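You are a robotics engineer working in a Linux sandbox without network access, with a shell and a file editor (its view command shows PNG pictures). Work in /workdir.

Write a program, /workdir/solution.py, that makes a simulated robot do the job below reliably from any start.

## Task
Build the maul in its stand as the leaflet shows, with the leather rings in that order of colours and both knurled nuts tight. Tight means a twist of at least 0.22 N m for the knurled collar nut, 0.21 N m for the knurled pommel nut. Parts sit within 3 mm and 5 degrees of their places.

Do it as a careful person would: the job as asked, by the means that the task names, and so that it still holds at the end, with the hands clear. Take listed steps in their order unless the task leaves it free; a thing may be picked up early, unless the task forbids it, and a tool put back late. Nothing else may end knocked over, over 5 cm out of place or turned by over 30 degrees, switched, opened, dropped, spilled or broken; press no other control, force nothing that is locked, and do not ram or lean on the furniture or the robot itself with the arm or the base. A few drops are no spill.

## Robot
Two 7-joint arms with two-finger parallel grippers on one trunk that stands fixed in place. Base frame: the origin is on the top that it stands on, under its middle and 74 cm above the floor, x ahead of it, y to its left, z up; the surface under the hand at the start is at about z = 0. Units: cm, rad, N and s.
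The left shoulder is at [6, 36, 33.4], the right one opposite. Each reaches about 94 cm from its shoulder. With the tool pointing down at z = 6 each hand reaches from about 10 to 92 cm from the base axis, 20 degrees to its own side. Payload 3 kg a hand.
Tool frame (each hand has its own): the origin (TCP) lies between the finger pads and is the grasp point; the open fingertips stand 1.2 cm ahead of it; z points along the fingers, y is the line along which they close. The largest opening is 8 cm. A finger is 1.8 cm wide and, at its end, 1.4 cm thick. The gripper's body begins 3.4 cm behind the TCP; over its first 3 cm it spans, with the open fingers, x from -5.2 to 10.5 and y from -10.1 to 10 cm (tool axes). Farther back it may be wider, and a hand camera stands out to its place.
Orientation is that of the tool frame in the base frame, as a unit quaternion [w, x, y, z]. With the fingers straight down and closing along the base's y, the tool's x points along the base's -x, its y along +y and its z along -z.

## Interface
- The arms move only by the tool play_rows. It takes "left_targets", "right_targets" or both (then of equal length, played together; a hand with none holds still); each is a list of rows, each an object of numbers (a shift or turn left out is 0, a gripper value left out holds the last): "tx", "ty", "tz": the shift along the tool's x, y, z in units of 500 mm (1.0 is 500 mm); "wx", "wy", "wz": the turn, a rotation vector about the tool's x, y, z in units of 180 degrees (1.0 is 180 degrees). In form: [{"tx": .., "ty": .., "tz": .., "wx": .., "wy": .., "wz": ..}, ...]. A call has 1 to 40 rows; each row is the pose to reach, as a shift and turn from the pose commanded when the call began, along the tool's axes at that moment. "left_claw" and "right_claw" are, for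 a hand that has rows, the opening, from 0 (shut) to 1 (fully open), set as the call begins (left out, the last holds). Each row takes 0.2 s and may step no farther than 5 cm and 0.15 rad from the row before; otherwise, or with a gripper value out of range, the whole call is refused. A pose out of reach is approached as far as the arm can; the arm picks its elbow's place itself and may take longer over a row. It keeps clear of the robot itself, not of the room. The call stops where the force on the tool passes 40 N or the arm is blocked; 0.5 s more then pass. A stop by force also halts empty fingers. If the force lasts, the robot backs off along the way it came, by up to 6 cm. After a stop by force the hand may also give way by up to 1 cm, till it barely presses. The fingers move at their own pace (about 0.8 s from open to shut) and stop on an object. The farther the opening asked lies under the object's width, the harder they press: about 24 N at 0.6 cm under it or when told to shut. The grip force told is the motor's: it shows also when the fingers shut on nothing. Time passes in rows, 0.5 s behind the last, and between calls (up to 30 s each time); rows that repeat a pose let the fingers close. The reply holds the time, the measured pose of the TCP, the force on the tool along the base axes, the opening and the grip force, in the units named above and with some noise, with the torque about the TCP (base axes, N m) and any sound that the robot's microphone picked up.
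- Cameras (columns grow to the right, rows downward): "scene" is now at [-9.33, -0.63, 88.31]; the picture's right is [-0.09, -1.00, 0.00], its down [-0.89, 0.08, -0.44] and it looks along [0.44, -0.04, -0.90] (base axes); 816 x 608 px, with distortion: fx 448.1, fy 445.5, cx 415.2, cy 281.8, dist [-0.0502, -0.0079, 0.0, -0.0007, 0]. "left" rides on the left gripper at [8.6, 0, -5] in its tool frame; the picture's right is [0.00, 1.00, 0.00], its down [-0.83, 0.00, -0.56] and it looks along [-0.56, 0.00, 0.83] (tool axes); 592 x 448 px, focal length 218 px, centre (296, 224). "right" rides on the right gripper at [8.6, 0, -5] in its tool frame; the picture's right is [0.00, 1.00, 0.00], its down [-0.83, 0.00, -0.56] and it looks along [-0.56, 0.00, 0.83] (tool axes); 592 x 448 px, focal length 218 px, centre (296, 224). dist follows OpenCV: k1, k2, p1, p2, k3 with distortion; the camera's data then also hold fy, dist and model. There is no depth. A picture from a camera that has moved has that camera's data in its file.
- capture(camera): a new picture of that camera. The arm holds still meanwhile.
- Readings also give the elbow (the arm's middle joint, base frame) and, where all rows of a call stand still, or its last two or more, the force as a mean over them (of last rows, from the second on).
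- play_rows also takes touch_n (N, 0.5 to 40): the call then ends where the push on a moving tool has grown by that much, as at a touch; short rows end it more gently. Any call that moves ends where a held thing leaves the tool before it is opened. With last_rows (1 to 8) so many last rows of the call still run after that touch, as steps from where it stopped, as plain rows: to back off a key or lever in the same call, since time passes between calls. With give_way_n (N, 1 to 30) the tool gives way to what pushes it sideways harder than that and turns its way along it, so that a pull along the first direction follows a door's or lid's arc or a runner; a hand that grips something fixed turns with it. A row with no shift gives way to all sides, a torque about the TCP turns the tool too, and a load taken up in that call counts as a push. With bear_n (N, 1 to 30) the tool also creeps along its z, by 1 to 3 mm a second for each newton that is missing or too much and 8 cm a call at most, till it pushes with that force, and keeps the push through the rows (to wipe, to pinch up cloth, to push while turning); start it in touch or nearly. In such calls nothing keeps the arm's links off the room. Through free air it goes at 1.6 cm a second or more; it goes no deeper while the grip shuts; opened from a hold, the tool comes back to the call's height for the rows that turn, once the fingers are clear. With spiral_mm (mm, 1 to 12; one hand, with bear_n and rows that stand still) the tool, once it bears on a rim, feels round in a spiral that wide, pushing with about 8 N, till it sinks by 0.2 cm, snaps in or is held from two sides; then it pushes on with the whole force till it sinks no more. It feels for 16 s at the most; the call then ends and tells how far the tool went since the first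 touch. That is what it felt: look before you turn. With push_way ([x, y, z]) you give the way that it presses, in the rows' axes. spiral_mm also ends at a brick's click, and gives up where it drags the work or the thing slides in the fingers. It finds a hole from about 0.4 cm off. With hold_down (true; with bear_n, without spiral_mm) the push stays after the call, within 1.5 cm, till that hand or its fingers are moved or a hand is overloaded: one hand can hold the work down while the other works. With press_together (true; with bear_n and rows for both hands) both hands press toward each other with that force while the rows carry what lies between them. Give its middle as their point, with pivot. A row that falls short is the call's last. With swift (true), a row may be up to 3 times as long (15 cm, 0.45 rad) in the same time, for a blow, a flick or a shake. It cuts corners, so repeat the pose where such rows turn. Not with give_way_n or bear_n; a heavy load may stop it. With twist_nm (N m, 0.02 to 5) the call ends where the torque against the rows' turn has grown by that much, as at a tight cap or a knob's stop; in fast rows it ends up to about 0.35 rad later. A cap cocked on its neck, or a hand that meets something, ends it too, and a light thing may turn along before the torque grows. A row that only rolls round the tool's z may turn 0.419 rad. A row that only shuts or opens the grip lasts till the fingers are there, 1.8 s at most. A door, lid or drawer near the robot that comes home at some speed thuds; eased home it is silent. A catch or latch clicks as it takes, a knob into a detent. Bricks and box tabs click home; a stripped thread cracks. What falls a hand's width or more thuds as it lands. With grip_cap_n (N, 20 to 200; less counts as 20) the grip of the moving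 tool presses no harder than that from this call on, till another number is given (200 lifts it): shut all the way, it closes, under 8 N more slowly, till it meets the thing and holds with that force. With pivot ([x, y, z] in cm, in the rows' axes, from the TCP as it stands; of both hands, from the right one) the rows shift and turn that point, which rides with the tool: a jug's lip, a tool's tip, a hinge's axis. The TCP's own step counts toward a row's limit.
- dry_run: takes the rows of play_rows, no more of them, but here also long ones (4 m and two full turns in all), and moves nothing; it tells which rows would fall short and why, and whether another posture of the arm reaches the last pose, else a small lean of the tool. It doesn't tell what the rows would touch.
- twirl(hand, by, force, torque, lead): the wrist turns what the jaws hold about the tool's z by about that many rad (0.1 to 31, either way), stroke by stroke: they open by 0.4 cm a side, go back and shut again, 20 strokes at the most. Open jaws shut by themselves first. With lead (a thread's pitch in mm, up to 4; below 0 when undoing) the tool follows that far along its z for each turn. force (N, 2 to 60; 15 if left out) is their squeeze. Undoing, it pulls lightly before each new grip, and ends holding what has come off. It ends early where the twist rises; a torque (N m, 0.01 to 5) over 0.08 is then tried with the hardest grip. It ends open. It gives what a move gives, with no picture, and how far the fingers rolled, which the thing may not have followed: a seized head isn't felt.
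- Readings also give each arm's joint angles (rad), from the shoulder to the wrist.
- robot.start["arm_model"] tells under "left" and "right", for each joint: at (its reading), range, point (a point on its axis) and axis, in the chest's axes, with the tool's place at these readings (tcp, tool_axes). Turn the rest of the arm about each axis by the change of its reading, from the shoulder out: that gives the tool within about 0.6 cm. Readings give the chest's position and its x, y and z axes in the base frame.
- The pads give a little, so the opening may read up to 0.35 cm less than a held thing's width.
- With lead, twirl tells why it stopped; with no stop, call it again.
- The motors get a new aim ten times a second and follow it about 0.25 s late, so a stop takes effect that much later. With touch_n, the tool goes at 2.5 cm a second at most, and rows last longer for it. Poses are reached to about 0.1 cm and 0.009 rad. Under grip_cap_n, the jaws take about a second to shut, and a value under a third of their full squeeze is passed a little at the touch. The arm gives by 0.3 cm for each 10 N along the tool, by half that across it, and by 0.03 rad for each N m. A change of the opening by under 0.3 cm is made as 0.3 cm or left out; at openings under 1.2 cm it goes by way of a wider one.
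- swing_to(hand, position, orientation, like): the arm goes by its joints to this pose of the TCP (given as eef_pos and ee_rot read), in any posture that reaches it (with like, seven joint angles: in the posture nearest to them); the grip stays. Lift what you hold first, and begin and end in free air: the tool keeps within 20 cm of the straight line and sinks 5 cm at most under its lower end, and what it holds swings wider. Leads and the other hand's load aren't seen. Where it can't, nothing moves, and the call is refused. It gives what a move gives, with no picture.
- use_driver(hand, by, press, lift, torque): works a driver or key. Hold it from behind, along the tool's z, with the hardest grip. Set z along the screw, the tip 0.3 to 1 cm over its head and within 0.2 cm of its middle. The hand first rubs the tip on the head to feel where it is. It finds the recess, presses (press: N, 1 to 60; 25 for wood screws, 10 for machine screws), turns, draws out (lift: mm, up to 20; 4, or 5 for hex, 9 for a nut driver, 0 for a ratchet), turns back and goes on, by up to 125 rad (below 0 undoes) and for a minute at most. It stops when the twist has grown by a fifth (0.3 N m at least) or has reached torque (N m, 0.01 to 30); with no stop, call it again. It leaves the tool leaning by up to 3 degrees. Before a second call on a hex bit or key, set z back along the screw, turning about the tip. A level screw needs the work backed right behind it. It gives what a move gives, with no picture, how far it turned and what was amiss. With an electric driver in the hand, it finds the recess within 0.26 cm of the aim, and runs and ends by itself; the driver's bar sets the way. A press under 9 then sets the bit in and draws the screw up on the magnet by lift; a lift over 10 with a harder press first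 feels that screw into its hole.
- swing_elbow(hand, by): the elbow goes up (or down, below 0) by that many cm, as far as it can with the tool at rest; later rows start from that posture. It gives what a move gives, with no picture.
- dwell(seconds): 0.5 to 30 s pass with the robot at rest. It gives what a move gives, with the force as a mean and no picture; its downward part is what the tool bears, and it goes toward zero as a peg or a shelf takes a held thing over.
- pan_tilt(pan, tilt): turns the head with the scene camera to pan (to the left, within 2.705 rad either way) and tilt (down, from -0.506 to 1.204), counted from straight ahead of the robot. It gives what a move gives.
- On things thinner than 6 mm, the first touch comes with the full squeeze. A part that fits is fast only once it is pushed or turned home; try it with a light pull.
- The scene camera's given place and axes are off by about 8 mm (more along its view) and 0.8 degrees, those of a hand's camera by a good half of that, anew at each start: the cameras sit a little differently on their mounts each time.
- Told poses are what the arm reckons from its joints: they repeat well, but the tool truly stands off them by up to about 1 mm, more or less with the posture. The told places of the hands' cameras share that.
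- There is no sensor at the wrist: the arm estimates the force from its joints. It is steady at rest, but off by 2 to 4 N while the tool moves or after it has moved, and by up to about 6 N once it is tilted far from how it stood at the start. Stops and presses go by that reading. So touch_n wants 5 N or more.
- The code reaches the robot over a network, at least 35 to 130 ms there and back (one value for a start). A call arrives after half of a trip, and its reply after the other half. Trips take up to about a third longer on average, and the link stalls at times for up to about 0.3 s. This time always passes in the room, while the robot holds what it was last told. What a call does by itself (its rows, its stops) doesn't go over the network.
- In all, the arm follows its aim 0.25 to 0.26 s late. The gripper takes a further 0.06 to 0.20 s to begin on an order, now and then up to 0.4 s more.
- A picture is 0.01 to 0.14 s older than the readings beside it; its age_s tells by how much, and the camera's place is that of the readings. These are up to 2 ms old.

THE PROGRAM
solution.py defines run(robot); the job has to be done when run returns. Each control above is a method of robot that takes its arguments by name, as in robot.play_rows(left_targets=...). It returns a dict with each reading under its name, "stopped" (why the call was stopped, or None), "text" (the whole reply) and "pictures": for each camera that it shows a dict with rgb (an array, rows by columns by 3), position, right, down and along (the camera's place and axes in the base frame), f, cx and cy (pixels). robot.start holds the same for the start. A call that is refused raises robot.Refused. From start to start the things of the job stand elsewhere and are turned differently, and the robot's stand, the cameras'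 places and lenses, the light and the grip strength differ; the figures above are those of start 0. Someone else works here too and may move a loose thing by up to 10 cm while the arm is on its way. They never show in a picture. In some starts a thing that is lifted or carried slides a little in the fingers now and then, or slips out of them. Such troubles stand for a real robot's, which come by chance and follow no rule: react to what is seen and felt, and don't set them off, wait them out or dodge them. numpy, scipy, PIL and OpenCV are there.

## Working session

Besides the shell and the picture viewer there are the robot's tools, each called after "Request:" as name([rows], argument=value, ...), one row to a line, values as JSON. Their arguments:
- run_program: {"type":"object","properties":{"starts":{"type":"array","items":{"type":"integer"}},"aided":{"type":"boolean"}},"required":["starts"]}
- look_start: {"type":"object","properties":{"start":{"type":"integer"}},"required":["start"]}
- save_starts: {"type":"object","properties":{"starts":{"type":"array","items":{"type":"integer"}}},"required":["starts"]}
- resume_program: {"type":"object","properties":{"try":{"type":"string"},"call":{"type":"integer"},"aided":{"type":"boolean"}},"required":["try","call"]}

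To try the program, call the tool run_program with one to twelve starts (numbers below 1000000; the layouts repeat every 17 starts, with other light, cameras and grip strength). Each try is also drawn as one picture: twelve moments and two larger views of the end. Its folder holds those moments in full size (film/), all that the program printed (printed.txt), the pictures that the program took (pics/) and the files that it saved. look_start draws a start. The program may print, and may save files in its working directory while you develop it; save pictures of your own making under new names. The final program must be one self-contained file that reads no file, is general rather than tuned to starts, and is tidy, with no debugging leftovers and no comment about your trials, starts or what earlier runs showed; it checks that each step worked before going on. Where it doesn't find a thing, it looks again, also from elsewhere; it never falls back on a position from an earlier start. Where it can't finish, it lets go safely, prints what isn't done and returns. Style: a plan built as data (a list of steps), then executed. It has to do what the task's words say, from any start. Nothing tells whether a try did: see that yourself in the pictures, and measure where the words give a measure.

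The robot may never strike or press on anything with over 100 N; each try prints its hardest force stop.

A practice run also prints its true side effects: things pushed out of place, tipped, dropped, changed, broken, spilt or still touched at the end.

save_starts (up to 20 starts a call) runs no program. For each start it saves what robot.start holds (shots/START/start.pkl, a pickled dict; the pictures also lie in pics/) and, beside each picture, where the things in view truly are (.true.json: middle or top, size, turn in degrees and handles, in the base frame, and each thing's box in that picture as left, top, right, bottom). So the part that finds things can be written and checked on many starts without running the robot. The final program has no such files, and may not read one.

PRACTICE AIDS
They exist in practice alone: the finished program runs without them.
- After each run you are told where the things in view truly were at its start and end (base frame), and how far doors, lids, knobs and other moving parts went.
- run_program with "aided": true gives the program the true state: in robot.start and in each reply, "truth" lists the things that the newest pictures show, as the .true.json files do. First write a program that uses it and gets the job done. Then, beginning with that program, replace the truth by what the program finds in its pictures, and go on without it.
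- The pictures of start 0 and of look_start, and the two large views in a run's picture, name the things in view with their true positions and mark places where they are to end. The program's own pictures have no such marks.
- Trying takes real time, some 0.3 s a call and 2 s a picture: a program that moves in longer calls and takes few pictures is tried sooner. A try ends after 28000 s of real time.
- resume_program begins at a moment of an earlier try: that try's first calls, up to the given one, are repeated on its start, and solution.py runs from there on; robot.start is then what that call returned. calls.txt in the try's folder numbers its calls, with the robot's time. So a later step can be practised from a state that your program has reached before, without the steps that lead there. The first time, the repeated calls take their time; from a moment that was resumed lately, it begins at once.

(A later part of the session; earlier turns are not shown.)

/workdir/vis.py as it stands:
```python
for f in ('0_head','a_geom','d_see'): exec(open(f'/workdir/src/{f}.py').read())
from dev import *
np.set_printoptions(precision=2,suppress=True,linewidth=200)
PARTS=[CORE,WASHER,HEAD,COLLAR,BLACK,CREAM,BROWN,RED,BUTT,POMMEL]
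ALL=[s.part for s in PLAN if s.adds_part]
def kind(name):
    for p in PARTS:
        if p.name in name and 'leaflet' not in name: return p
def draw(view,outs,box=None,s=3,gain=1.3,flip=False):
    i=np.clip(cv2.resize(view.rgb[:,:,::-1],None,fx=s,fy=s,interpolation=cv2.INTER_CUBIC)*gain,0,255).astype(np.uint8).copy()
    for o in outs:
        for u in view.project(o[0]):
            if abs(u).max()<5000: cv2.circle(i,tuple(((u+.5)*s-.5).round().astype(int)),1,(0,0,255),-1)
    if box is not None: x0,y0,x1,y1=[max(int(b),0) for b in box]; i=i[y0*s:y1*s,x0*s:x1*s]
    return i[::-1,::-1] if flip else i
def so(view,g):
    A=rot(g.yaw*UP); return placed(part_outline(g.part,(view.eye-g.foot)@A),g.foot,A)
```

Request:
run_program(starts=[102,103,105,106,107,109,111,112,113,116,117,118])

```text
start 102: the program ran to its end; ended at 1222 s after 695 calls; force stops 0; side effects: none; picture: runs/049_start102/film.png
truly, at the start (base frame, cm): maul core middle [30.3, 16.9, 10.2], turned 70.0 degrees; wide brass washer middle [44.1, -8.5, 0.4], turned 63.0 degrees; nylon head middle [38.2, 22.6, 3.0], turned -61.0 degrees; black leather ring middle [14.9, -12.7, 0.5], turned 159.0 degrees; cream leather ring middle [24.5, 0.2, 0.5], turned 126.0 degrees; brown leather ring middle [26.0, 10.8, 0.5], turned 7.0 degrees; brown leather ring middle [19.3, -28.4, 0.5], turned 69.0 degrees; red leather ring middle [23.0, -15.9, 0.5], turned 45.0 degrees; brown leather ring middle [44.2, -22.1, 0.5], turned 121.0 degrees; brown leather ring middle [52.0, -22.7, 0.5], turned 121.0 degrees; cream leather ring middle [31.1, -23.6, 0.5], turned -59.0 degrees; black leather ring middle [42.9, -33.8, 0.5], turned -157.0 degrees; butt plate middle [17.6, 13.6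, 0.4], turned 105.0 degrees; knurled collar nut middle [35.1, -7.6, 0.8], turned 37.0 degrees; knurled pommel nut middle [43.4, 10.4, 1.1], turned 75.0 degrees; maul leaflet middle [60.4, 4.5, 13.3], turned -90.0 degrees
truly, at the end (base frame, cm): nylon head middle [36.1, 4.5, 6.0], turned 43.0 degrees; black leather ring middle [36.0, 4.5, 11.1], turned -151.0 degrees; cream leather ring middle [36.0, 4.5, 18.1], turned 158.0 degrees; brown leather ring middle [36.0, 4.5, 16.1], turned 98.0 degrees; brown leather ring middle [36.0, 4.5, 14.1], turned -30.0 degrees; red leather ring middle [36.0, 4.5, 15.1], turned 93.0 degrees; brown leather ring middle [36.0, 4.5, 17.1], turned 18.0 degrees; brown leather ring middle [36.0, 4.5, 13.1], turned 5.0 degrees; cream leather ring middle [36.0, 4.5, 12.1], turned -15.0 degrees; black leather ring middle [36.0, 4.5, 19.1], turned -50.0 degrees; butt plate middle [36.0, 4.5, 19.9], turned 63.0 degrees; knurled collar nut middle [36.0, 4.5, 9.8], turned -5.0 degrees; knurled pommel nut middle [36.0, 4.5, 21.4], turned 145.0 degrees
#151 the nylon head is not where it was seen; trying again
#694 The maul is built.
cpu 36 calls 695

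start 103: the program ran to its end; ended at 1148 s after 654 calls; force stops 0; side effects: none; picture: runs/049_start103/film.png
truly, at the start (base frame, cm): maul core middle [59.9, 31.3, 10.2], turned -16.0 degrees; wide brass washer middle [42.9, 25.7, 0.4], turned 9.0 degrees; nylon head middle [14.1, 20.8, 3.0], turned 160.0 degrees; black leather ring middle [26.9, 2.3, 0.5], turned 98.0 degrees; cream leather ring middle [27.4, 31.3, 0.5], turned -12.0 degrees; brown leather ring middle [31.0, -24.6, 0.5], turned 38.0 degrees; brown leather ring middle [26.9, -13.1, 0.5], turned 7.0 degrees; red leather ring middle [9.8, -21.8, 0.5], turned 72.0 degrees; brown leather ring middle [44.0, 0.7, 0.5], turned -72.0 degrees; brown leather ring middle [36.7, -7.0, 0.5], turned 100.0 degrees; cream leather ring middle [16.4, 7.3, 0.5], turned 80.0 degrees; black leather ring middle [41.2, -23.3, 0.5], turned 101.0 degrees; butt plate middle [28.1, 15.9, 0.4], turned 44.0 degrees; knurled collar nut middle [29.4, 24.6, 0.8], turned 118.0 degrees; knurled pommel nut middle [34.8, 16.3, 1.1], turned -174.0 degrees; maul leaflet middle [61.0, -0.6, 13.3], turned -92.0 degrees
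truly, at the end (base frame, cm): maul core middle [36.0, 4.5, 11.4], turned -90.0 degrees; nylon head middle [35.9, 4.5, 6.0], turned 159.0 degrees; black leather ring middle [36.0, 4.5, 11.1], turned 144.0 degrees; cream leather ring middle [36.0, 4.5, 12.1], turned -86.0 degrees; brown leather ring middle [36.0, 4.5, 14.1], turned -6.0 degrees; brown leather ring middle [36.0, 4.5, 17.1], turned -7.0 degrees; red leather ring middle [36.0, 4.5, 15.1], turned 28.0 degrees; brown leather ring middle [36.0, 4.5, 13.1], turned 6.0 degrees; brown leather ring middle [36.0, 4.5, 16.1], turned 133.0 degrees; cream leather ring middle [36.0, 4.5, 18.1], turned 21.0 degrees; black leather ring middle [36.0, 4.5, 19.1], turned 162.0 degrees; butt plate middle [36.0, 4.5, 20.0], turned 166.0 degrees; knurled collar nut middle [36.0, 4.5, 9.8], turned 106.0 degrees; knurled pommel nut middle [36.0, 4.5, 21.5], turned -155.0 degrees
#653 The maul is built.
cpu 32 calls 654

start 105: the program ran to its end; ended at 1287 s after 699 calls; force stops 0; side effects: none; picture: runs/049_start105/film.png
truly, at the start (base frame, cm): maul core middle [48.1, 28.1, 10.2], turned -66.0 degrees; wide brass washer middle [43.1, 8.9, 0.4], turned -110.0 degrees; nylon head middle [16.0, 22.0, 3.0], turned -4.0 degrees; black leather ring middle [43.3, -4.5, 0.5], turned 80.0 degrees; cream leather ring middle [27.8, -10.2, 0.5], turned -105.0 degrees; brown leather ring middle [43.2, -21.6, 0.5], turned 3.0 degrees; brown leather ring middle [31.1, -33.7, 0.5], turned 71.0 degrees; red leather ring middle [12.2, -8.8, 0.5], turned 14.0 degrees; brown leather ring middle [24.9, -3.8, 0.5], turned 69.0 degrees; brown leather ring middle [15.6, 4.4, 0.5], turned -171.0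 degrees; cream leather ring middle [28.1, 5.1, 0.5], turned 71.0 degrees; black leather ring middle [42.3, 2.7, 0.5], turned 180.0 degrees; butt plate middle [19.2, 10.7, 0.4], turned -65.0 degrees; knurled collar nut middle [32.9, 16.0, 0.8], turned 140.0 degrees; knurled pommel nut middle [37.3, 22.5, 1.1], turned 149.0 degrees; maul leaflet middle [59.4, -2.8, 13.3], turned -93.0 degrees
truly, at the end (base frame, cm): maul core middle [36.0, 4.5, 11.4], turned -150.0 degrees; nylon head middle [36.1, 4.5, 6.0], turned -53.0 degrees; black leather ring middle [36.0, 4.5, 19.1], turned -173.0 degrees; cream leather ring middle [36.0, 4.5, 18.1], turned -117.0 degrees; brown leather ring middle [36.0, 4.5, 17.1], turned -85.0 degrees; brown leather ring middle [36.0, 4.5, 13.1], turned 113.0 degrees; red leather ring middle [36.0, 4.5, 15.1], turned 32.0 degrees; brown leather ring middle [36.0, 4.5, 14.1], turned 75.0 degrees; brown leather ring middle [36.0, 4.5, 16.1], turned -167.0 degrees; cream leather ring middle [36.0, 4.5, 12.1], turned 58.0 degrees; black leather ring middle [36.0, 4.5, 11.1], turned -119.0 degrees; butt plate middle [36.0, 4.5, 20.0], turned -93.0 degrees; knurled collar nut middle [36.0, 4.5, 9.8], turned -148.0 degrees; knurled pommel nut middle [36.0, 4.5, 21.5], turned 97.0 degrees
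#172 the collar nut is not where it was seen; trying again
#698 The maul is built.
cpu 34 calls 699

start 106: the program ran to its end; ended at 764 s after 433 calls; force stops 0; side effects: none; picture: runs/049_start106/film.png
truly, at the start (base frame, cm): maul core middle [37.3, 19.5, 10.2], turned -43.0 degrees; wide brass washer middle [27.7, -14.3, 0.4], turned -155.0 degrees; nylon head middle [24.0, 28.9, 3.0], turned -92.0 degrees; black leather ring middle [42.9, 0.9, 0.5], turned 95.0 degrees; cream leather ring middle [17.6, -16.7, 0.5], turned -14.0 degrees; brown leather ring middle [36.1, -10.3, 0.5], turned -82.0 degrees; brown leather ring middle [37.0, -3.5, 0.5], turned 8.0 degrees; red leather ring middle [24.6, 0.2, 0.5], turned -109.0 degrees; brown leather ring middle [34.6, -20.5, 0.5], turned 169.0 degrees; brown leather ring middle [36.3, -33.2, 0.5], turned -179.0 degrees; cream leather ring middle [45.0, -9.0, 0.5], turned 25.0 degrees; black leather ring middle [40.3, -27.8, 0.5], turned 176.0 degrees; butt plate middle [45.5, 29.2, 0.4], turned 20.0 degrees; knurled collar nut middle [23.3, 13.5, 0.8], turned -74.0 degrees; knurled pommel nut middle [39.4, 30.4, 1.1], turned -118.0 degrees; maul leaflet middle [59.0, -5.0, 13.3], turned -89.0 degrees
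truly, at the end (base frame, cm): maul core middle [36.0, 4.5, 11.4], turned -30.0 degrees; wide brass washer middle [36.0, 4.5, 2.6], turned -152.0 degrees; nylon head middle [27.4, 33.9, 2.6], turned -34.0 degrees; black leather ring middle [43.0, 16.6, 0.5], turned 94.0 degrees; cream leather ring middle [17.6, -16.7, 0.5], turned -14.0 degrees; brown leather ring middle [36.1, -10.3, 0.5], turned -82.0 degrees; brown leather ring middle [43.1, -19.5, 0.5], turned 121.0 degrees; red leather ring middle [24.6, 0.2, 0.5], turned -109.0 degrees; brown leather ring middle [34.6, -20.5, 0.5], turned 169.0 degrees; brown leather ring middle [36.3, -33.2, 0.5], turned -179.0 degrees; cream leather ring middle [45.0, -9.0, 0.5], turned 25.0 degrees; black leather ring middle [40.3, -27.8, 0.5], turned 176.0 degrees; butt plate middle [45.5, 29.2, 0.4], turned 20.0 degrees; knurled collar nut middle [23.3, 13.5, 0.8], turned -74.0 degrees; knurled pommel nut middle [39.4, 30.4, 1.1], turned -118.0 degrees
#190 the nylon head has slipped out of the fingers; trying again
#226 no nylon head is to be seen; trying again
#259 no nylon head is to be seen; trying again
#292 no nylon head is to be seen; trying again
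#326 no nylon head is to be seen; trying again
#360 no nylon head is to be seen; trying again
#394 no nylon head is to be seen; trying again
#428 no nylon head is to be seen; trying again
#432 Not done: thread (nylon head), thread (collar nut), tighten from the side (collar nut), thread (black leather ring), thread (cream leather ring), thread (brown leather ring), thread (brown leather ring), thread (red leather ring), thread (brown leather ring), thread (brown leather ring), thread (cream leather ring), thread (black leather ring), thread (butt plate), thread (pommel nut), tighten from above (pommel nut)
cpu 49 calls 433

start 107: the program ran to its end; ended at 857 s after 529 calls; force stops 0; side effects: none; picture: runs/049_start107/film.png
truly, at the start (base frame, cm): maul core middle [32.1, 26.7, 10.2], turned -22.0 degrees; wide brass washer middle [41.0, 31.3, 0.4], turned 178.0 degrees; nylon head middle [36.9, 16.3, 3.0], turned -54.0 degrees; black leather ring middle [25.7, -32.3, 0.5], turned -27.0 degrees; cream leather ring middle [23.1, 0.3, 0.5], turned -66.0 degrees; brown leather ring middle [28.5, -23.4, 0.5], turned -74.0 degrees; brown leather ring middle [39.7, -19.5, 0.5], turned 179.0 degrees; red leather ring middle [47.4, -31.0, 0.5], turned 44.0 degrees; brown leather ring middle [15.2, -8.0, 0.5], turned 152.0 degrees; brown leather ring middle [29.2, 17.6, 0.5], turned -50.0 degrees; cream leather ring middle [38.7, -12.4, 0.5], turned -123.0 degrees; black leather ring middle [45.4, -1.0, 0.5], turned -141.0 degrees; butt plate middle [26.6, -10.2, 0.4], turned -128.0 degrees; knurled collar nut middle [38.9, 23.9, 0.8], turned 103.0 degrees; knurled pommel nut middle [43.0, 6.3, 1.1], turned -91.0 degrees; letter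 m type middle [43.0, -49.5, 1.3], turned -90.0 degrees
truly, at the end (base frame, cm): maul core middle [36.0, 4.5, 11.4], turned 88.0 degrees; nylon head middle [36.0, 4.5, 6.0], turned -73.0 degrees; black leather ring middle [36.0, 4.5, 11.1], turned 46.0 degrees; cream leather ring middle [36.0, 4.5, 12.1], turned -27.0 degrees; brown leather ring middle [36.0, 4.5, 17.1], turned -135.0 degrees; brown leather ring middle [36.0, 4.5, 13.1], turned 179.0 degrees; red leather ring middle [36.0, 4.5, 15.1], turned 46.0 degrees; brown leather ring middle [36.0, 4.5, 14.1], turned 139.0 degrees; brown leather ring middle [36.0, 4.5, 16.1], turned -50.0 degrees; cream leather ring middle [36.0, 4.5, 18.1], turned -93.0 degrees; black leather ring middle [45.4, -1.0, 0.5], turned -141.0 degrees; butt plate middle [26.6, -10.2, 0.4], turned -128.0 degrees; knurled collar nut middle [36.0, 4.5, 9.8], turned 133.0 degrees; knurled pommel nut middle [22.9, 8.6, 1.1], turned -64.0 degrees
#81 the pommel nut has slipped out of the fingers; trying again
#525 no hand can get at the black leather ring; trying again
#525 no hand can get at the black leather ring; trying again
#525 no hand can get at the black leather ring; trying again
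#525 no hand can get at the black leather ring; trying again
#525 no hand can get at the black leather ring; trying again
#525 no hand can get at the black leather ring; trying again
#525 no hand can get at the black leather ring; trying again
#525 no hand can get at the black leather ring; trying again
#528 Not done: thread (black leather ring), thread (butt plate), thread (pommel nut), tighten from above (pommel nut)
cpu 72 calls 529

start 109: the program ran to its end; ended at 1159 s after 621 calls; force stops 0; side effects: none; picture: runs/049_start109/film.png
truly, at the start (base frame, cm): maul core middle [38.1, 32.3, 10.2], turned -179.0 degrees; wide brass washer middle [43.7, 3.0, 0.4], turned -160.0 degrees; nylon head middle [31.9, 23.4, 3.0], turned 40.0 degrees; black leather ring middle [23.6, 13.4, 0.5], turned 14.0 degrees; cream leather ring middle [19.2, 21.5, 0.5], turned 10.0 degrees; brown leather ring middle [56.8, -28.5, 0.5], turned -153.0 degrees; brown leather ring middle [35.0, -6.7, 0.5], turned -113.0 degrees; red leather ring middle [26.5, 5.8, 0.5], turned -19.0 degrees; brown leather ring middle [26.4, -4.4, 0.5], turned -171.0 degrees; brown leather ring middle [43.2, -8.6, 0.5], turned -16.0 degrees; cream leather ring middle [23.1, -18.8, 0.5], turned -20.0 degrees; black leather ring middle [36.8, -21.7, 0.5], turned -62.0 degrees; butt plate middle [43.9, 39.0, 0.4], turned -118.0 degrees; knurled collar nut middle [43.7, 25.5, 0.8], turned -91.0 degrees; knurled pommel nut middle [46.9, 32.4, 1.1], turned -121.0 degrees; maul leaflet middle [59.5, 7.0, 13.3], turned -91.0 degrees
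truly, at the end (base frame, cm): nylon head middle [36.0, 4.4, 6.0], turned 37.0 degrees; black leather ring middle [36.0, 4.5, 19.1], turned 90.0 degrees; cream leather ring middle [36.0, 4.5, 12.1], turned 13.0 degrees; brown leather ring middle [36.0, 4.5, 13.1], turned -119.0 degrees; brown leather ring middle [36.0, 4.5, 17.1], turned -96.0 degrees; red leather ring middle [36.0, 4.5, 15.1], turned 45.0 degrees; brown leather ring middle [36.0, 4.5, 14.1], turned -168.0 degrees; brown leather ring middle [36.0, 4.5, 16.1], turned 107.0 degrees; cream leather ring middle [36.0, 4.5, 18.1], turned -19.0 degrees; black leather ring middle [36.0, 4.5, 11.1], turned -42.0 degrees; butt plate middle [36.0, 4.5, 20.0], turned -148.0 degrees; knurled collar nut middle [36.0, 4.5, 9.8], turned -28.0 degrees; knurled pommel nut middle [36.0, 4.5, 21.5], turned 179.0 degrees
#620 The maul is built.
cpu 29 calls 621

start 111: the program ran to its end; ended at 1150 s after 643 calls; force stops 0; side effects: none; picture: runs/049_start111/film.png
truly, at the start (base frame, cm): maul core middle [34.9, 22.8, 10.2], turned 114.0 degrees; wide brass washer middle [17.7, 24.8, 0.4], turned -93.0 degrees; nylon head middle [22.5, 38.4, 3.0], turned -94.0 degrees; black leather ring middle [30.2, 15.8, 0.5], turned 97.0 degrees; cream leather ring middle [13.5, -13.6, 0.5], turned 42.0 degrees; brown leather ring middle [20.3, -15.7, 0.5], turned -29.0 degrees; brown leather ring middle [26.3, -23.5, 0.5], turned 67.0 degrees; red leather ring middle [14.2, 8.8, 0.5], turned 50.0 degrees; brown leather ring middle [-1.1, -16.6, 0.5], turned 7.0 degrees; brown leather ring middle [36.0, -12.6, 0.5], turned 82.0 degrees; cream leather ring middle [17.2, 0.8, 0.5], turned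 111.0 degrees; black leather ring middle [28.6, -6.8, 0.5], turned -80.0 degrees; butt plate middle [39.5, 32.3, 0.4], turned 141.0 degrees; knurled collar nut middle [26.3, 25.2, 0.8], turned -86.0 degrees; knurled pommel nut middle [24.3, 20.0, 1.1], turned 78.0 degrees; maul leaflet middle [50.4, 4.5, 13.3], turned -90.0 degrees
truly, at the end (base frame, cm): maul core middle [26.0, 4.5, 11.4], turned 92.0 degrees; nylon head middle [26.0, 4.5, 6.0], turned -34.0 degrees; black leather ring middle [26.0, 4.5, 19.1], turned 160.0 degrees; cream leather ring middle [26.0, 4.5, 12.1], turned 102.0 degrees; brown leather ring middle [26.0, 4.5, 16.1], turned -11.0 degrees; brown leather ring middle [26.0, 4.5, 14.1], turned 69.0 degrees; red leather ring middle [26.0, 4.5, 15.1], turned 24.0 degrees; brown leather ring middle [26.0, 4.5, 13.1], turned 25.0 degrees; brown leather ring middle [26.0, 4.5, 17.1], turned -7.0 degrees; cream leather ring middle [26.0, 4.5, 18.1], turned 144.0 degrees; black leather ring middle [26.0, 4.5, 11.1], turned -60.0 degrees; butt plate middle [26.0, 4.5, 19.9], turned 158.0 degrees; knurled collar nut middle [26.0, 4.5, 9.8], turned -84.0 degrees; knurled pommel nut middle [26.0, 4.5, 21.4], turned 85.0 degrees
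#642 The maul is built.
cpu 40 calls 643

start 112: the program ran to its end; ended at 1390 s after 1247 calls; force stops 0; side effects: none; picture: runs/049_start112/film.png
truly, at the start (base frame, cm): maul core middle [43.9, 28.8, 10.2], turned 56.0 degrees; wide brass washer middle [34.9, -13.8, 0.4], turned -29.0 degrees; nylon head middle [13.8, 25.7, 3.0], turned -164.0 degrees; black leather ring middle [11.7, -7.1, 0.5], turned 30.0 degrees; cream leather ring middle [34.2, 12.7, 0.5], turned -151.0 degrees; brown leather ring middle [22.9, -1.0, 0.5], turned -46.0 degrees; brown leather ring middle [45.2, 2.1, 0.5], turned -146.0 degrees; red leather ring middle [46.8, -32.2, 0.5], turned 86.0 degrees; brown leather ring middle [38.8, -20.7, 0.5], turned -13.0 degrees; brown leather ring middle [25.5, -30.2, 0.5], turned -27.0 degrees; cream leather ring middle [32.8, -34.9, 0.5], turned -156.0 degrees; black leather ring middle [38.2, -6.3, 0.5], turned 139.0 degrees; butt plate middle [19.2, 15.3, 0.4], turned -31.0 degrees; knurled collar nut middle [33.9, 18.9, 0.8], turned -15.0 degrees; knurled pommel nut middle [27.1, 8.4, 1.1], turned -103.0 degrees; letter m type middle [43.0, -49.5, 1.3], turned -90.0 degrees
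truly, at the end (base frame, cm): nylon head middle [36.0, 4.6, 6.0], turned -163.0 degrees; black leather ring middle [36.0, 4.5, 11.1], turned 104.0 degrees; cream leather ring middle [36.0, 4.5, 18.1], turned 135.0 degrees; brown leather ring middle [36.0, 4.5, 16.1], turned -150.0 degrees; brown leather ring middle [36.0, 4.5, 13.1], turned 130.0 degrees; red leather ring middle [36.0, 4.6, 15.1], turned 90.0 degrees; brown leather ring middle [36.0, 4.5, 14.1], turned -42.0 degrees; brown leather ring middle [36.0, 4.5, 17.1], turned -26.0 degrees; cream leather ring middle [36.0, 4.6, 12.1], turned -105.0 degrees; black leather ring middle [36.0, 4.5, 19.1], turned 170.0 degrees; butt plate middle [36.0, 4.5, 19.9], turned 158.0 degrees; knurled collar nut middle [36.0, 4.5, 9.8], turned -29.0 degrees; knurled pommel nut middle [36.0, 4.5, 21.4], turned 123.0 degrees
#589 the left hand cannot bring the butt plate over the stand; trying again
#621 the left hand cannot bring the butt plate over the stand; trying again
#724 The maul is built.
cpu 143 calls 725

start 113: the program ran to its end; ended at 1360 s after 761 calls; force stops 0; side effects: none; picture: runs/049_start113/film.png
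truly, at the start (base frame, cm): maul core middle [30.7, 21.3, 10.2], turned -36.0 degrees; wide brass washer middle [44.7, 38.0, 0.4], turned 90.0 degrees; nylon head middle [45.0, 24.7, 3.0], turned 16.0 degrees; black leather ring middle [27.4, -8.9, 0.5], turned -93.0 degrees; cream leather ring middle [17.7, 27.6, 0.5], turned -14.0 degrees; brown leather ring middle [36.8, -15.8, 0.5], turned 160.0 degrees; brown leather ring middle [13.2, -5.0, 0.5], turned -31.0 degrees; red leather ring middle [24.6, 9.9, 0.5], turned 42.0 degrees; brown leather ring middle [36.7, 18.9, 0.5], turned -90.0 degrees; brown leather ring middle [15.6, -19.8, 0.5], turned 10.0 degrees; cream leather ring middle [33.1, -3.1, 0.5], turned -14.0 degrees; black leather ring middle [43.7, -7.9, 0.5], turned -6.0 degrees; butt plate middle [37.9, 37.0, 0.4], turned -33.0 degrees; knurled collar nut middle [44.3, 13.6, 0.8], turned 31.0 degrees; knurled pommel nut middle [21.2, -4.0, 1.1], turned -138.0 degrees; maul leaflet middle [60.5, 16.2, 13.3], turned -90.0 degrees
truly, at the end (base frame, cm): nylon head middle [35.9, 9.6, 6.0], turned 76.0 degrees; black leather ring middle [35.9, 9.5, 19.1], turned -61.0 degrees; cream leather ring middle [36.0, 9.5, 12.1], turned -34.0 degrees; brown leather ring middle [35.9, 9.6, 17.1], turned 179.0 degrees; brown leather ring middle [36.0, 9.5, 13.1], turned 52.0 degrees; red leather ring middle [35.9, 9.5, 15.1], turned 137.0 degrees; brown leather ring middle [35.9, 9.5, 16.1], turned 62.0 degrees; brown leather ring middle [36.0, 9.5, 14.1], turned 76.0 degrees; cream leather ring middle [35.9, 9.6, 18.1], turned 18.0 degrees; black leather ring middle [36.0, 9.5, 11.1], turned -75.0 degrees; butt plate middle [35.9, 9.5, 20.0], turned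 -75.0 degrees; knurled collar nut middle [36.0, 9.5, 9.8], turned -56.0 degrees; knurled pommel nut middle [36.0, 9.5, 21.5], turned -114.0 degrees
#463 the cream leather ring is not where it was seen; trying again
#482 the cream leather ring is not where it was seen; trying again
#759 The maul is built.
cpu 44 calls 760

start 116: the program ran to its end; ended at 1244 s after 703 calls; force stops 0; side effects: none; picture: runs/049_start116/film.png
truly, at the start (base frame, cm): maul core middle [23.8, 37.4, 10.2], turned 92.0 degrees; wide brass washer middle [40.2, -9.0, 0.4], turned -29.0 degrees; nylon head middle [25.2, 24.7, 3.0], turned -99.0 degrees; black leather ring middle [50.6, -19.0, 0.5], turned 123.0 degrees; cream leather ring middle [13.0, 15.6, 0.5], turned 136.0 degrees; brown leather ring middle [27.2, -12.5, 0.5], turned 123.0 degrees; brown leather ring middle [20.3, -4.1, 0.5], turned 14.0 degrees; red leather ring middle [9.3, 2.2, 0.5], turned -147.0 degrees; brown leather ring middle [20.6, 12.8, 0.5], turned -115.0 degrees; brown leather ring middle [35.6, -2.2, 0.5], turned -164.0 degrees; cream leather ring middle [35.1, -19.0, 0.5], turned 80.0 degrees; black leather ring middle [16.2, -14.2, 0.5], turned 106.0 degrees; butt plate middle [35.8, 37.5, 0.4], turned -129.0 degrees; knurled collar nut middle [36.9, 29.5, 0.8], turned 134.0 degrees; knurled pommel nut middle [37.7, 3.3, 1.1], turned -87.0 degrees; maul leaflet middle [55.5, 7.0, 13.3], turned -88.0 degrees
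truly, at the end (base frame, cm): maul core middle [31.0, 9.5, 11.4], turned 30.0 degrees; nylon head middle [31.0, 9.5, 6.0], turned -114.0 degrees; black leather ring middle [31.0, 9.5, 11.1], turned 5.0 degrees; cream leather ring middle [31.0, 9.5, 12.1], turned 107.0 degrees; brown leather ring middle [31.0, 9.5, 16.1], turned 78.0 degrees; brown leather ring middle [31.0, 9.5, 14.1], turned 62.0 degrees; red leather ring middle [31.0, 9.5, 15.1], turned -161.0 degrees; brown leather ring middle [31.0, 9.5, 17.1], turned -23.0 degrees; brown leather ring middle [31.0, 9.5, 13.1], turned -147.0 degrees; cream leather ring middle [31.0, 9.5, 18.1], turned 21.0 degrees; black leather ring middle [31.0, 9.5, 19.1], turned 106.0 degrees; butt plate middle [31.0, 9.5, 19.9], turned -23.0 degrees; knurled collar nut middle [31.0, 9.5, 9.8], turned 89.0 degrees; knurled pommel nut middle [31.0, 9.5, 21.4], turned -24.0 degrees
#702 The maul is built.
cpu 48 calls 703

start 117: the program ran to its end; ended at 1294 s after 837 calls; force stops 0; side effects: none; picture: runs/049_start117/film.png
truly, at the start (base frame, cm): maul core middle [51.3, 42.7, 10.2], turned 137.0 degrees; wide brass washer middle [33.6, 29.6, 0.4], turned 159.0 degrees; nylon head middle [41.0, 39.5, 3.0], turned -56.0 degrees; black leather ring middle [48.2, -28.4, 0.5], turned -9.0 degrees; cream leather ring middle [28.1, 13.2, 0.5], turned 6.0 degrees; brown leather ring middle [39.3, -1.1, 0.5], turned -1.0 degrees; brown leather ring middle [17.8, 5.7, 0.5], turned -98.0 degrees; red leather ring middle [31.1, -9.4, 0.5], turned -123.0 degrees; brown leather ring middle [45.3, 9.1, 0.5], turned -109.0 degrees; brown leather ring middle [42.0, -8.4, 0.5], turned -74.0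 degrees; cream leather ring middle [39.2, -16.2, 0.5], turned 3.0 degrees; black leather ring middle [32.9, -18.4, 0.5], turned 121.0 degrees; butt plate middle [33.4, 19.4, 0.4], turned 163.0 degrees; knurled collar nut middle [21.5, 22.0, 0.8], turned -149.0 degrees; knurled pommel nut middle [23.9, 38.6, 1.1], turned -78.0 degrees; maul leaflet middle [60.7, 10.4, 13.3], turned -89.0 degrees
truly, at the end (base frame, cm): maul core middle [36.0, 9.5, 11.4], turned 88.0 degrees; wide brass washer middle [36.0, 9.5, 2.6], turned -142.0 degrees; nylon head middle [36.0, 9.5, 6.0], turned 96.0 degrees; black leather ring middle [36.0, 9.5, 19.1], turned 5.0 degrees; cream leather ring middle [36.0, 9.5, 18.1], turned 6.0 degrees; brown leather ring middle [36.0, 9.5, 14.1], turned 29.0 degrees; brown leather ring middle [36.0, 9.5, 13.1], turned -99.0 degrees; red leather ring middle [36.0, 9.5, 15.1], turned -106.0 degrees; brown leather ring middle [36.0, 9.5, 17.1], turned -170.0 degrees; brown leather ring middle [36.0, 9.5, 16.1], turned -118.0 degrees; cream leather ring middle [36.0, 9.5, 12.1], turned 31.0 degrees; black leather ring middle [36.0, 9.5, 11.1], turned -178.0 degrees; butt plate middle [36.0, 9.5, 20.0], turned 133.0 degrees; knurled collar nut middle [36.0, 9.5, 9.8], turned 178.0 degrees; knurled pommel nut middle [28.4, -2.5, 1.4], turned -91.0 degrees
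#82 the core has slipped out of the fingers; trying again
#455 the brown leather ring has slipped out of the fingers; trying again
#500 the red leather ring is not where it was seen; trying again
#665 the right arm was stopped on its way; trying again
#682 the pommel nut is not where it was seen; trying again
#720 no pommel nut is to be seen; trying again
#755 the pommel nut has slid in the fingers; trying again
#792 the fingers missed the pommel nut; trying again
#805 the fingers missed the pommel nut; trying again
#818 the fingers missed the pommel nut; trying again
#831 the fingers missed the pommel nut; trying again
#836 Not done: thread (pommel nut), tighten from above (pommel nut)
cpu 46 calls 837

start 118: the program ran to its end; ended at 1388 s after 870 calls; force stops 1, the hardest at 40 N; side effects: none; picture: runs/049_start118/film.png
truly, at the start (base frame, cm): maul core middle [25.0, 52.8, 10.2], turned -45.0 degrees; wide brass washer middle [35.3, 70.4, 0.4], turned 66.0 degrees; black leather ring middle [39.5, 23.3, 0.5], turned 54.0 degrees; cream leather ring middle [37.9, 6.4, 0.5], turned 169.0 degrees; brown leather ring middle [27.3, 39.5, 0.5], turned -50.0 degrees; brown leather ring middle [41.9, 17.0, 0.5], turned -24.0 degrees; brown leather ring middle [41.7, 50.8, 0.5], turned -127.0 degrees; brown leather ring middle [30.5, 28.3, 0.5], turned -105.0 degrees; cream leather ring middle [57.6, 14.8, 0.5], turned -126.0 degrees; black leather ring middle [13.6, 19.4, 0.5], turned 3.0 degrees; butt plate middle [38.5, 60.5, 0.4], turned 2.0 degrees; knurled collar nut middle [39.4, 32.7, 0.8], turned -146.0 degrees; knurled pommel nut middle [42.8, 70.7, 1.1], turned 150.0 degrees; maul leaflet middle [56.9, 45.5, 13.3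], turned -85.0 degrees; letter m type middle [43.0, -9.5, 1.3], turned -90.0 degrees; blank spacer middle [35.0, -3.5, 1.1], turned -90.0 degrees
truly, at the end (base frame, cm): nylon head middle [35.9, 44.4, 6.0], turned -119.0 degrees; black leather ring middle [36.0, 44.5, 19.1], turned -34.0 degrees; cream leather ring middle [36.0, 44.5, 18.1], turned -173.0 degrees; brown leather ring middle [36.0, 44.5, 14.1], turned 17.0 degrees; brown leather ring middle [36.0, 44.5, 13.1], turned 173.0 degrees; red leather ring middle [36.0, 44.5, 15.1], turned -60.0 degrees; brown leather ring middle [36.0, 44.5, 16.1], turned -79.0 degrees; brown leather ring middle [36.0, 44.5, 17.1], turned -177.0 degrees; cream leather ring middle [36.0, 44.5, 12.1], turned 62.0 degrees; black leather ring middle [36.0, 44.5, 11.1], turned 72.0 degrees; butt plate middle [36.0, 44.5, 20.0], turned -174.0 degrees; knurled collar nut middle [36.0, 44.5, 9.8], turned -167.0 degrees; knurled pommel nut middle [36.0, 44.5, 21.5], turned 5.0 degrees; name stamp leaflet middle [60.4, -29.5, 13.3], turned -90.0 degrees
#148 the core has slipped out of the fingers; trying again
#168 the core has slipped out of the fingers; trying again
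#189 the left arm was stopped on its way; trying again
#239 the brass washer has slipped out of the fingers; trying again
#867 The maul is built.
cpu 55 calls 868
```

```bash
cd /workdir
echo ---106; awk '{n=substr($1,2)+0} n>=176 && n<=192' runs/049_start106/log.txt | cut -c1-230
echo ---117; awk '{n=substr($1,2)+0} n>=655 && n<=760' runs/049_start117/log.txt | cut -c1-230
echo ---118; awk '{n=substr($1,2)+0} n>=135 && n<=240' runs/049_start118/log.txt | cut -c1-260
```

```text
---106
#181 sharpen nylon head [23.93 28.8   0.  ] -0.0 0.82 
#184 sharpen nylon head [23.93 28.75  0.  ] -0.0 0.78 
#189 find_held nylon head foot [23.91 28.76 -0.  ] intool [-0.03  0.04  5.17] lean [ 0.4 -0.1] yaw -0.0 
#190 308.0 play_ r [23.93, 28.64, 17.45] F [0.2, -0.3, 0.5] w 0.0 stopped in row 5 (right hand): the held thing left the tool; the commanded pose is now the measured one
---117
#656 sharpen pommel nut [23.77 38.68  0.  ] -0.0 0.61 
#661 find_held pommel nut foot [23.52 38.93  0.01] intool [-0.18 -0.04  1.59] lean [-13.6   0. ] yaw 0.0 
#663 find_held pommel nut foot [25.32 37.87  7.76] intool [-0.22 -0.08  1.57] lean [-12.4   0. ] yaw 0.0 
#665 1043.1 swing r [26.76, 3.01, 21.6] F [3.1, 0.9, 0.6] w 0.0 heard: thud stopped (right hand): the held thing left the tool; the commanded pose is now the measured one
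#679 sharpen pommel nut [26.98  5.75  0.  ] -0.0 0.52 
#734 sharpen pommel nut [27.28  5.81  0.  ] -0.0 0.54 
#737 sharpen pommel nut [27.42  5.78  0.  ] -0.0 0.49 
#742 find_held pommel nut foot [27.17  5.87  0.02] intool [ 0.3  -0.03  1.47] lean [-7.2 -0. ] yaw 0.1 
#747 find_held pommel nut foot [36.03  9.21 23.65] intool [ 0.28 -0.08  1.72] lean [-6.7 -0. ] yaw 104.9 
#747 find_axis [0.02 0.06 0.  ]
#749 1181.2 play_ r [35.91, 9.87, 23.25] F [0.9, -0.3, 1.4] w 2.68 stopped in row 5 (right hand): the force on the tool changed by as much as was asked; the commanded pose now lies on the row's line, as far along as the tool got
#751 find_held pommel nut foot [35.91  9.31 23.68] intool [ 0.22 -0.    1.69] lean [-4.3 -0. ] yaw 104.8 
#751 find_axis [0.05 0.13 0.  ]
#753 1185.2 play_ r [35.99, 9.85, 23.24] F [1.4, -0.5, 1.0] w 2.68 stopped in row 5 (right hand): the force on the tool changed by as much as was asked; the commanded pose now lies on the row's line, as far along as the tool got
#755 find_held pommel nut foot [35.93  9.26 23.61] intool [ 0.33 -0.04  1.79] lean [-8.6 -0. ] yaw 105.0 
#757 find_held pommel nut foot [35.91  9.23 23.68] intool [ 0.36 -0.01  1.69] lean [-9.5 -0. ] yaw 105.0 
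---118
#139 sharpen core [19.   72.37  0.  ] -0.4 0.77 
#142 sharpen core [19.02 72.39  0.  ] -1.1 0.75 
#147 find_held core foot [19.01 72.42 -0.  ] intool [ 0.04 -0.04 18.85] lean [-0.2  0.2] yaw -1.0 
#148 217.1 play_ l [18.94, 72.39, 27.73] F [0.4, 0.2, -0.4] w 0.0 stopped in row 4 (left hand): the held thing left the tool; the commanded pose is now the measured one
#159 sharpen core [19.06 72.35  0.  ] -4.2 0.71 
#162 sharpen core [19.05 72.36  0.  ] -3.5 0.73 
#167 find_held core foot [19.09 72.34  0.  ] intool [ 0.01 -0.02 18.77] lean [-0.1 -0.1] yaw -3.4 
#168 243.2 play_ l [19.04, 72.29, 32.25] F [2.2, -2.1, 0.4] w 0.0 heard: thud stopped in row 6 (left hand): the held thing left the tool; the commanded pose is now the measured one
#179 sharpen core [19.18 72.4   0.  ] 50.7 0.73 
#182 sharpen core [19.21 72.44  0.  ] 49.8 0.74 
#187 find_held core foot [19.19 72.44 -0.  ] intool [ 0.02 -0.06 18.81] lean [-0.   0.1] yaw 49.8 
#189 267.9 swing l [11.68, 82.28, 18.45] F [-1.0, -2.9, -1.1] w 0.75 stops so far: 1, the hardest at 40 N stopped (left hand): the force on the tool passed its limit at 40 N (the readings are from after the stop); the commanded pose is now the measured one
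#190 find_held core foot [12.21 82.28 -0.4 ] intool [-0.49 -0.06 18.85] lean [1.5 0.1] yaw 76.4 
#191 270.0 swing l [19.04, 72.42, 30.87] F [-0.2, -1.1, -2.0] w 0.75 stops so far: 1, the hardest at 40 N
#193 find_held core foot [19.05 72.3  11.94] intool [-0.5  -0.1  18.93] lean [1.5 0.1] yaw 106.4 
#194 271.7 play_ l [18.99, 72.59, 20.9] F [-0.1, 2.0, -0.9] w 0.75 stops so far: 1, the hardest at 40 N
#195 272.6 play_ l [18.95, 72.43, 20.95] F [1.1, -0.6, -2.7] w 0.75 stops so far: 1, the hardest at 40 N
#196 275.4 play_ l [19.02, 72.46, 18.42] F [0.1, 0.7, -0.8] w 0.75 stops so far: 1, the hardest at 40 N stopped in row 11 (left hand): the force on the tool changed by as much as was asked; the commanded pose now lies on the row's line, as far along as the too
#197 276.5 play_ l [18.96, 72.38, 18.41] F [-1.5, -1.2, 1.5] w 3.45 stops so far: 1, the hardest at 40 N
#198 278.3 play_ l [19.0, 72.34, 30.8] F [1.0, -0.9, -3.1] w 3.45 stops so far: 1, the hardest at 40 N
#199 280.5 swing l [36.04, 44.46, 27.52] F [1.3, -1.7, 0.6] w 3.45 stops so far: 1, the hardest at 40 N
#200 sits_at core 1.2 False 
#201 282.3 swing l [36.03, 44.42, 27.51] F [-0.5, 0.2, -1.1] w 3.45 stops so far: 1, the hardest at 40 N
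#202 sits_at core 1.2 False 
#203 284.9 swing l [19.03, 72.48, 32.31] F [-0.6, -2.3, -1.2] w 3.45 stops so far: 1, the hardest at 40 N
#205 285.9 play_ l [19.05, 72.47, 32.3] F [-0.6, -2.3, -1.4] w 3.45 stops so far: 1, the hardest at 40 N
#206 sharpen core [18.94 72.32  0.  ] 49.0 0.76 
#208 287.7 play_ l [19.07, 72.48, 23.31] F [0.8, 0.7, 0.6] w 3.45 stops so far: 1, the hardest at 40 N
#209 sharpen core [18.95 72.31  0.  ] 48.6 0.75 
#211 288.9 play_ l [18.9, 72.29, 23.28] F [-0.5, 1.1, 1.4] w 3.45 stops so far: 1, the hardest at 40 N
#212 292.6 play_ l [18.92, 72.32, 18.78] F [0.1, -0.6, 0.7] w 3.45 stops so far: 1, the hardest at 40 N
#213 294.0 play_ l [18.91, 72.32, 18.78] F [-0.1, -0.4, 0.8] w 0.75 stops so far: 1, the hardest at 40 N
#214 find_held core foot [18.93 72.28  0.  ] intool [ 0.03  0.01 18.78] lean [-0.2 -0.1] yaw 48.5 
#215 296.0 play_ l [18.92, 72.25, 32.34] F [-0.6, -0.1, -2.9] w 0.75 stops so far: 1, the hardest at 40 N
#216 300.2 swing l [36.07, 44.41, 29.78] F [0.3, 1.2, 0.2] w 0.75 stops so far: 1, the hardest at 40 N
#218 find_held core foot [36.09 44.36 11.  ] intool [ 0.07 -0.02 18.78] lean [-0.3 -0.1] yaw 89.8 
#218 find_axis [-0.01  0.    0.  ]
#219 301.9 play_ l [35.88, 44.47, 21.68] F [-0.2, -2.2, -3.0] w 0.75 stops so far: 1, the hardest at 40 N
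#220 find_held core foot [35.92 44.42  2.86] intool [ 0.09 -0.06 18.82] lean [-0.3 -0.1] yaw 90.3 
#221 302.9 play_ l [35.97, 44.52, 21.72] F [-0.4, -2.7, -2.5] w 0.75 stops so far: 1, the hardest at 40 N
#222 305.0 play_ l [36.01, 44.46, 19.99] F [-0.5, -1.0, -2.7] w 0.75 stops so far: 1, the hardest at 40 N stopped in row 8 (left hand): the force on the tool changed by as much as was asked; the commanded pose now lies on the row's line, as far along as the to
#223 306.3 play_ l [36.01, 44.46, 19.99] F [-0.4, -1.1, -1.6] w 3.55 stops so far: 1, the hardest at 40 N
#224 307.7 play_ l [35.97, 44.52, 26.5] F [-1.5, -0.8, -0.1] w 3.55 stops so far: 1, the hardest at 40 N
#225 sits_at core 1.2 True 
#225 STATE done 3
#226 310.6 swing l [36.94, 57.12, 31.6] F [0.5, -1.2, -1.3] w 3.55 stops so far: 1, the hardest at 40 N
#227 313.1 swing l [35.33, 70.3, 14.89] F [0.1, -0.9, 1.1] w 3.55 stops so far: 1, the hardest at 40 N
#229 314.5 play_ l [35.34, 70.32, 14.87] F [0.2, -0.8, 1.2] w 6.25 stops so far: 1, the hardest at 40 N
#230 sharpen brass washer [35.29 70.32  0.  ] 0.0 0.87 
#232 316.4 play_ l [35.31, 70.27, 5.9] F [-2.0, -2.8, 0.7] w 6.25 stops so far: 1, the hardest at 40 N
#233 sharpen brass washer [35.32 70.34  0.  ] 0.0 0.82 
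#235 317.5 play_ l [35.32, 70.27, 5.92] F [-2.1, -2.8, 0.7] w 6.25 stops so far: 1, the hardest at 40 N
#236 321.3 play_ l [35.32, 70.37, 1.34] F [-0.2, -1.3, -0.1] w 6.25 stops so far: 1, the hardest at 40 N
#237 323.1 play_ l [35.31, 70.37, 1.34] F [-0.4, -1.2, -0.2] w 4.72 stops so far: 1, the hardest at 40 N
#238 find_held brass washer foot [35.37 70.33  0.  ] intool [-0.06 -0.04  1.34] lean [1.5 0.1] yaw -0.0 
#239 324.9 play_ l [35.29, 70.34, 14.26] F [-1.3, -0.5, -0.4] w 0.0 stops so far: 1, the hardest at 40 N stopped in row 6 (left hand): the held thing left the tool; the commanded pose is now the measured one
#240 327.4 swing l [13.8, 89.71, 26.75] F [0.5, 0.8, 1.2] w 0.0 stops so far: 1, the hardest at 40 N
```

```bash
cd /workdir && echo ---112; awk '{n=substr($1,2)+0} n>=578 && n<=640' runs/049_start112/log.txt | cut -c1-230 | head -30; grep -c . runs/049_start112/calls.txt; grep -i refus runs/049_start112/calls.txt | cut -c1-250 | sed -n '1p;2p;100p;300p'; for s in 102 103 105 106 107 109 111 113 116 117 118; do echo $s $(grep -ic refus runs/049_start$s/calls.txt); done; head -3 runs/049_start112/calls.txt | cut -c1-200
```

```text
---112
#579 sharpen butt plate [19.21 15.33  0.  ] 0.0 0.66 
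#582 sharpen butt plate [19.22 15.29  0.  ] 0.0 0.66 
#587 find_held butt plate foot [19.23 15.34  0.  ] intool [-0.03 -0.02  1.33] lean [2.1 0.2] yaw 0.0 
#590 find_held butt plate foot [20.66 11.33 10.94] intool [-0.04  0.01  1.32] lean [2.2 0.2] yaw 7.1 
#593 find_held butt plate foot [27.15 24.7  12.01] intool [ 0.01 -0.09  1.26] lean [0.6 0.2] yaw 66.9 
#596 973.4 play_ l [27.15, 24.49, 1.3] F [-2.0, 1.5, -0.3] w 3.21 stopped in row 9 (left hand): the force on the tool changed by as much as was asked; the commanded pose now lies on the row's line, as far along as the tool got
#603 sits_at butt plate 19.6 False 
#605 sits_at butt plate 19.6 False 
#612 sharpen butt plate [27.15 24.52  0.  ] 0.0 0.66 
#615 sharpen butt plate [27.16 24.48  0.  ] 0.0 0.62 
#620 find_held butt plate foot [27.16 24.55  0.  ] intool [-0.06 -0.01  1.33] lean [ 2.  -0.3] yaw 0.0 
#622 find_held butt plate foot [27.14 24.55  8.01] intool [-0.06 -0.01  1.33] lean [ 2.  -0.3] yaw 0.0 
#628 find_held butt plate foot [39.11 28.6  11.91] intool [-0.07  0.01  1.41] lean [ 2.3 -0.3] yaw -165.2 
#631 1086.8 play_ l [39.12, 28.62, 1.33] F [-1.5, 2.4, 0.4] w 3.27 stopped in row 10 (left hand): the force on the tool changed by as much as was asked; the commanded pose now lies on the row's line, as far along as the tool got
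#636 sits_at butt plate 19.6 False 
#638 sits_at butt plate 19.6 False 
725
102 0
103 0
105 0
106 0
107 0
109 0
111 0
113 0
116 0
117 0
118 0
1 1.8 s play_rows
2 3.6 s play_rows
3 6.2 s swing_to
```

```bash
cd /workdir && cat rp.py; cat dev.py | head -40; ls runs/049_start106/pics | tail -32 | tr '\n' ' ' | cut -c1-900; echo; ls runs/049_start117/pics | grep png | tail -42 | tr '\n' ' '; ls runs/049_start106/*.pkl runs/049_start117/*.pkl runs/049_start107/*.pkl runs/049_start112/*.pkl | tr '\n' ' ' | sed 's/runs.049_start//g'; sed -n 586,594p runs/049_start112/calls.txt
```

```text
"""replay helper: pictures of a run by call number, with calibrated mounts"""
from vis import *
import pickle,os,re
class Run:
    def __init__(s,name):
        s.d=f'/workdir/runs/{name}/'
        st=sorted(glob.glob(s.d+'state_*.pkl'),key=lambda f:int(re.findall(r'state_(\d+)',f)[0]))
        s.state=pickle.load(open(st[0],'rb'))
        caps=[int(l.split()[0]) for l in open(s.d+'calls.txt') if 'capture' in l]
        pics=sorted((f for f in glob.glob(s.d+'pics/*.png') if not os.path.basename(f).startswith('000')),key=lambda f:int(os.path.basename(f).split('_')[0]))
        s.pic=dict(zip(caps[-len(pics):],pics)); s.log=open(s.d+'log.txt').read().split('\n')
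    def view(s,n):
        f=s.pic[n]; k=0 if 'left' in f else 1
        v=View(load(f),s.state['scene_mount'] if 'scene' in f else s.state['arms'][k][0]); v.axis=s.state['arms'][k][1]; v.hand='LR'[k]
        eye,A=v.given; C=unit(np.array([[0,1,0],[-0.829,0,-0.559],[-0.559,0,0.829]])).T
        v.tool=A@C.T; v.tcp=eye-v.tool@[8.6,0,-5]
        return v
    def lines(s,key):
        for l in s.log:
            m=re.match(r'#(\d+) '+key+r' ?(.*)',l)
            if m: yield int(m[1]),m[2]
def truth(l):
    m=re.search(r'TRUE \[(.*?)\] yaw (\S+) tilt (\S+) z \[(.*?)\]',l)
    return (np.array(eval(m[1])),float(m[2]),float(m[3]),eval(m[4])) if m else None
def kindof(l): return next(p for p in PARTS if l.startswith(p.name))
def zoom(v,outs,centre,half=40,s=6,gain=1.3):
    c=v.project(centre); return draw(v,outs,(c[0]-half,c[1]-half,c[0]+half,c[1]+half),s,gain,True)
import json,cv2,numpy as np,glob
def load(f):
    d=json.load(open(f.replace('.png','.json')))
    d={k:(np.array(v) if isinstance(v,list) else v) for k,v in d.items()}
    d['rgb']=cv2.imread(f)[:,:,::-1].copy(); return d
def crop(f,x0,y0,x1,y1,s,gain=1.0,flip=True):
    i=cv2.imread(f)
    if flip:i=i[::-1,::-1]
    return np.clip(cv2.resize(i[y0:y1,x0:x1],None,fx=s,fy=s,interpolation=cv2.INTER_CUBIC)*gain,0,255).astype(np.uint8)
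def tile(ims,cols):
    h=max(i.shape[0] for i in ims); w=max(i.shape[1] for i in ims)
    M=np.zeros(((len(ims)+cols-1)//cols*h,cols*w,3),np.uint8)
    for k,i in enumerate(ims): M[k//cols*h:k//cols*h+i.shape[0],k%cols*w:k%cols*w+i.shape[1]]=i
    return M
431_left.json 431_left.png 433_left.json 433_left.png 436_left.json 436_left.png 438_left.json 438_left.png 440_left.json 440_left.png 446_scene.json 446_scene.png 451_right.json 451_right.png 453_right.json 453_right.png 460_left.json 460_left.png 464_left.json 464_left.png 466_left.json 466_left.png 468_left.json 468_left.png 471_left.json 471_left.png 473_left.json 473_left.png 475_left.json 475_left.png 480_scene.json 480_scene.png 

685_right.png 688_right.png 693_right.png 698_right.png 703_right.png 708_right.png 711_right.png 716_right.png 718_right.png 727_scene.png 735_right.png 738_right.png 746_scene.png 751_right.png 753_right.png 762_left.png 765_left.png 767_left.png 769_left.png 772_left.png 774_left.png 776_left.png 783_scene.png 791_right.png 794_right.png 799_right.png 804_right.png 808_right.png 812_right.png 814_right.png 818_right.png 827_right.png 829_right.png 842_left.png 845_left.png 855_left.png 858_left.png 868_left.png 871_left.png 881_left.png 884_left.png 896_scene.png 106/state_114.pkl 106/state_143.pkl 106/state_171.pkl 106/state_68.pkl 107/state_111.pkl 107/state_134.pkl 107/state_155.pkl 107/state_177.pkl 107/state_198.pkl 107/state_332.pkl 107/state_361.pkl 107/state_384.pkl 107/state_405.pkl 107/state_428.pkl 107/state_449.pkl 107/state_477.pkl 107/state_504.pkl 107/state_525.pkl 107/state_68.pkl 112/state_113.pkl 112/state_136.pkl 112/state_182.pkl 112/state_205.pkl 112/state_350.pkl 112/state_396.pkl 112/state_417.pkl 112/state_440.pkl 112/state_46.pkl 112/state_461.pkl 112/state_482.pkl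 112/state_505.pkl 112/state_526.pkl 112/state_549.pkl 112/state_572.pkl 112/state_661.pkl 112/state_685.pkl 112/state_721.pkl 112/state_90.pkl 117/state_110.pkl 117/state_138.pkl 117/state_166.pkl 117/state_195.pkl 117/state_361.pkl 117/state_383.pkl 117/state_412.pkl 117/state_441.pkl 117/state_487.pkl 117/state_531.pkl 117/state_552.pkl 117/state_581.pkl 117/state_604.pkl 117/state_625.pkl 117/state_648.pkl 117/state_69.pkl 586 873.6 s play_rows
587 873.7 s capture
588 875.5 s play_rows
589 876.8 s swing_to
590 878.1 s capture
591 967.8 s swing_to
592 967.9 s dry_run
593 968.0 s capture
594 970.0 s play_rows
```

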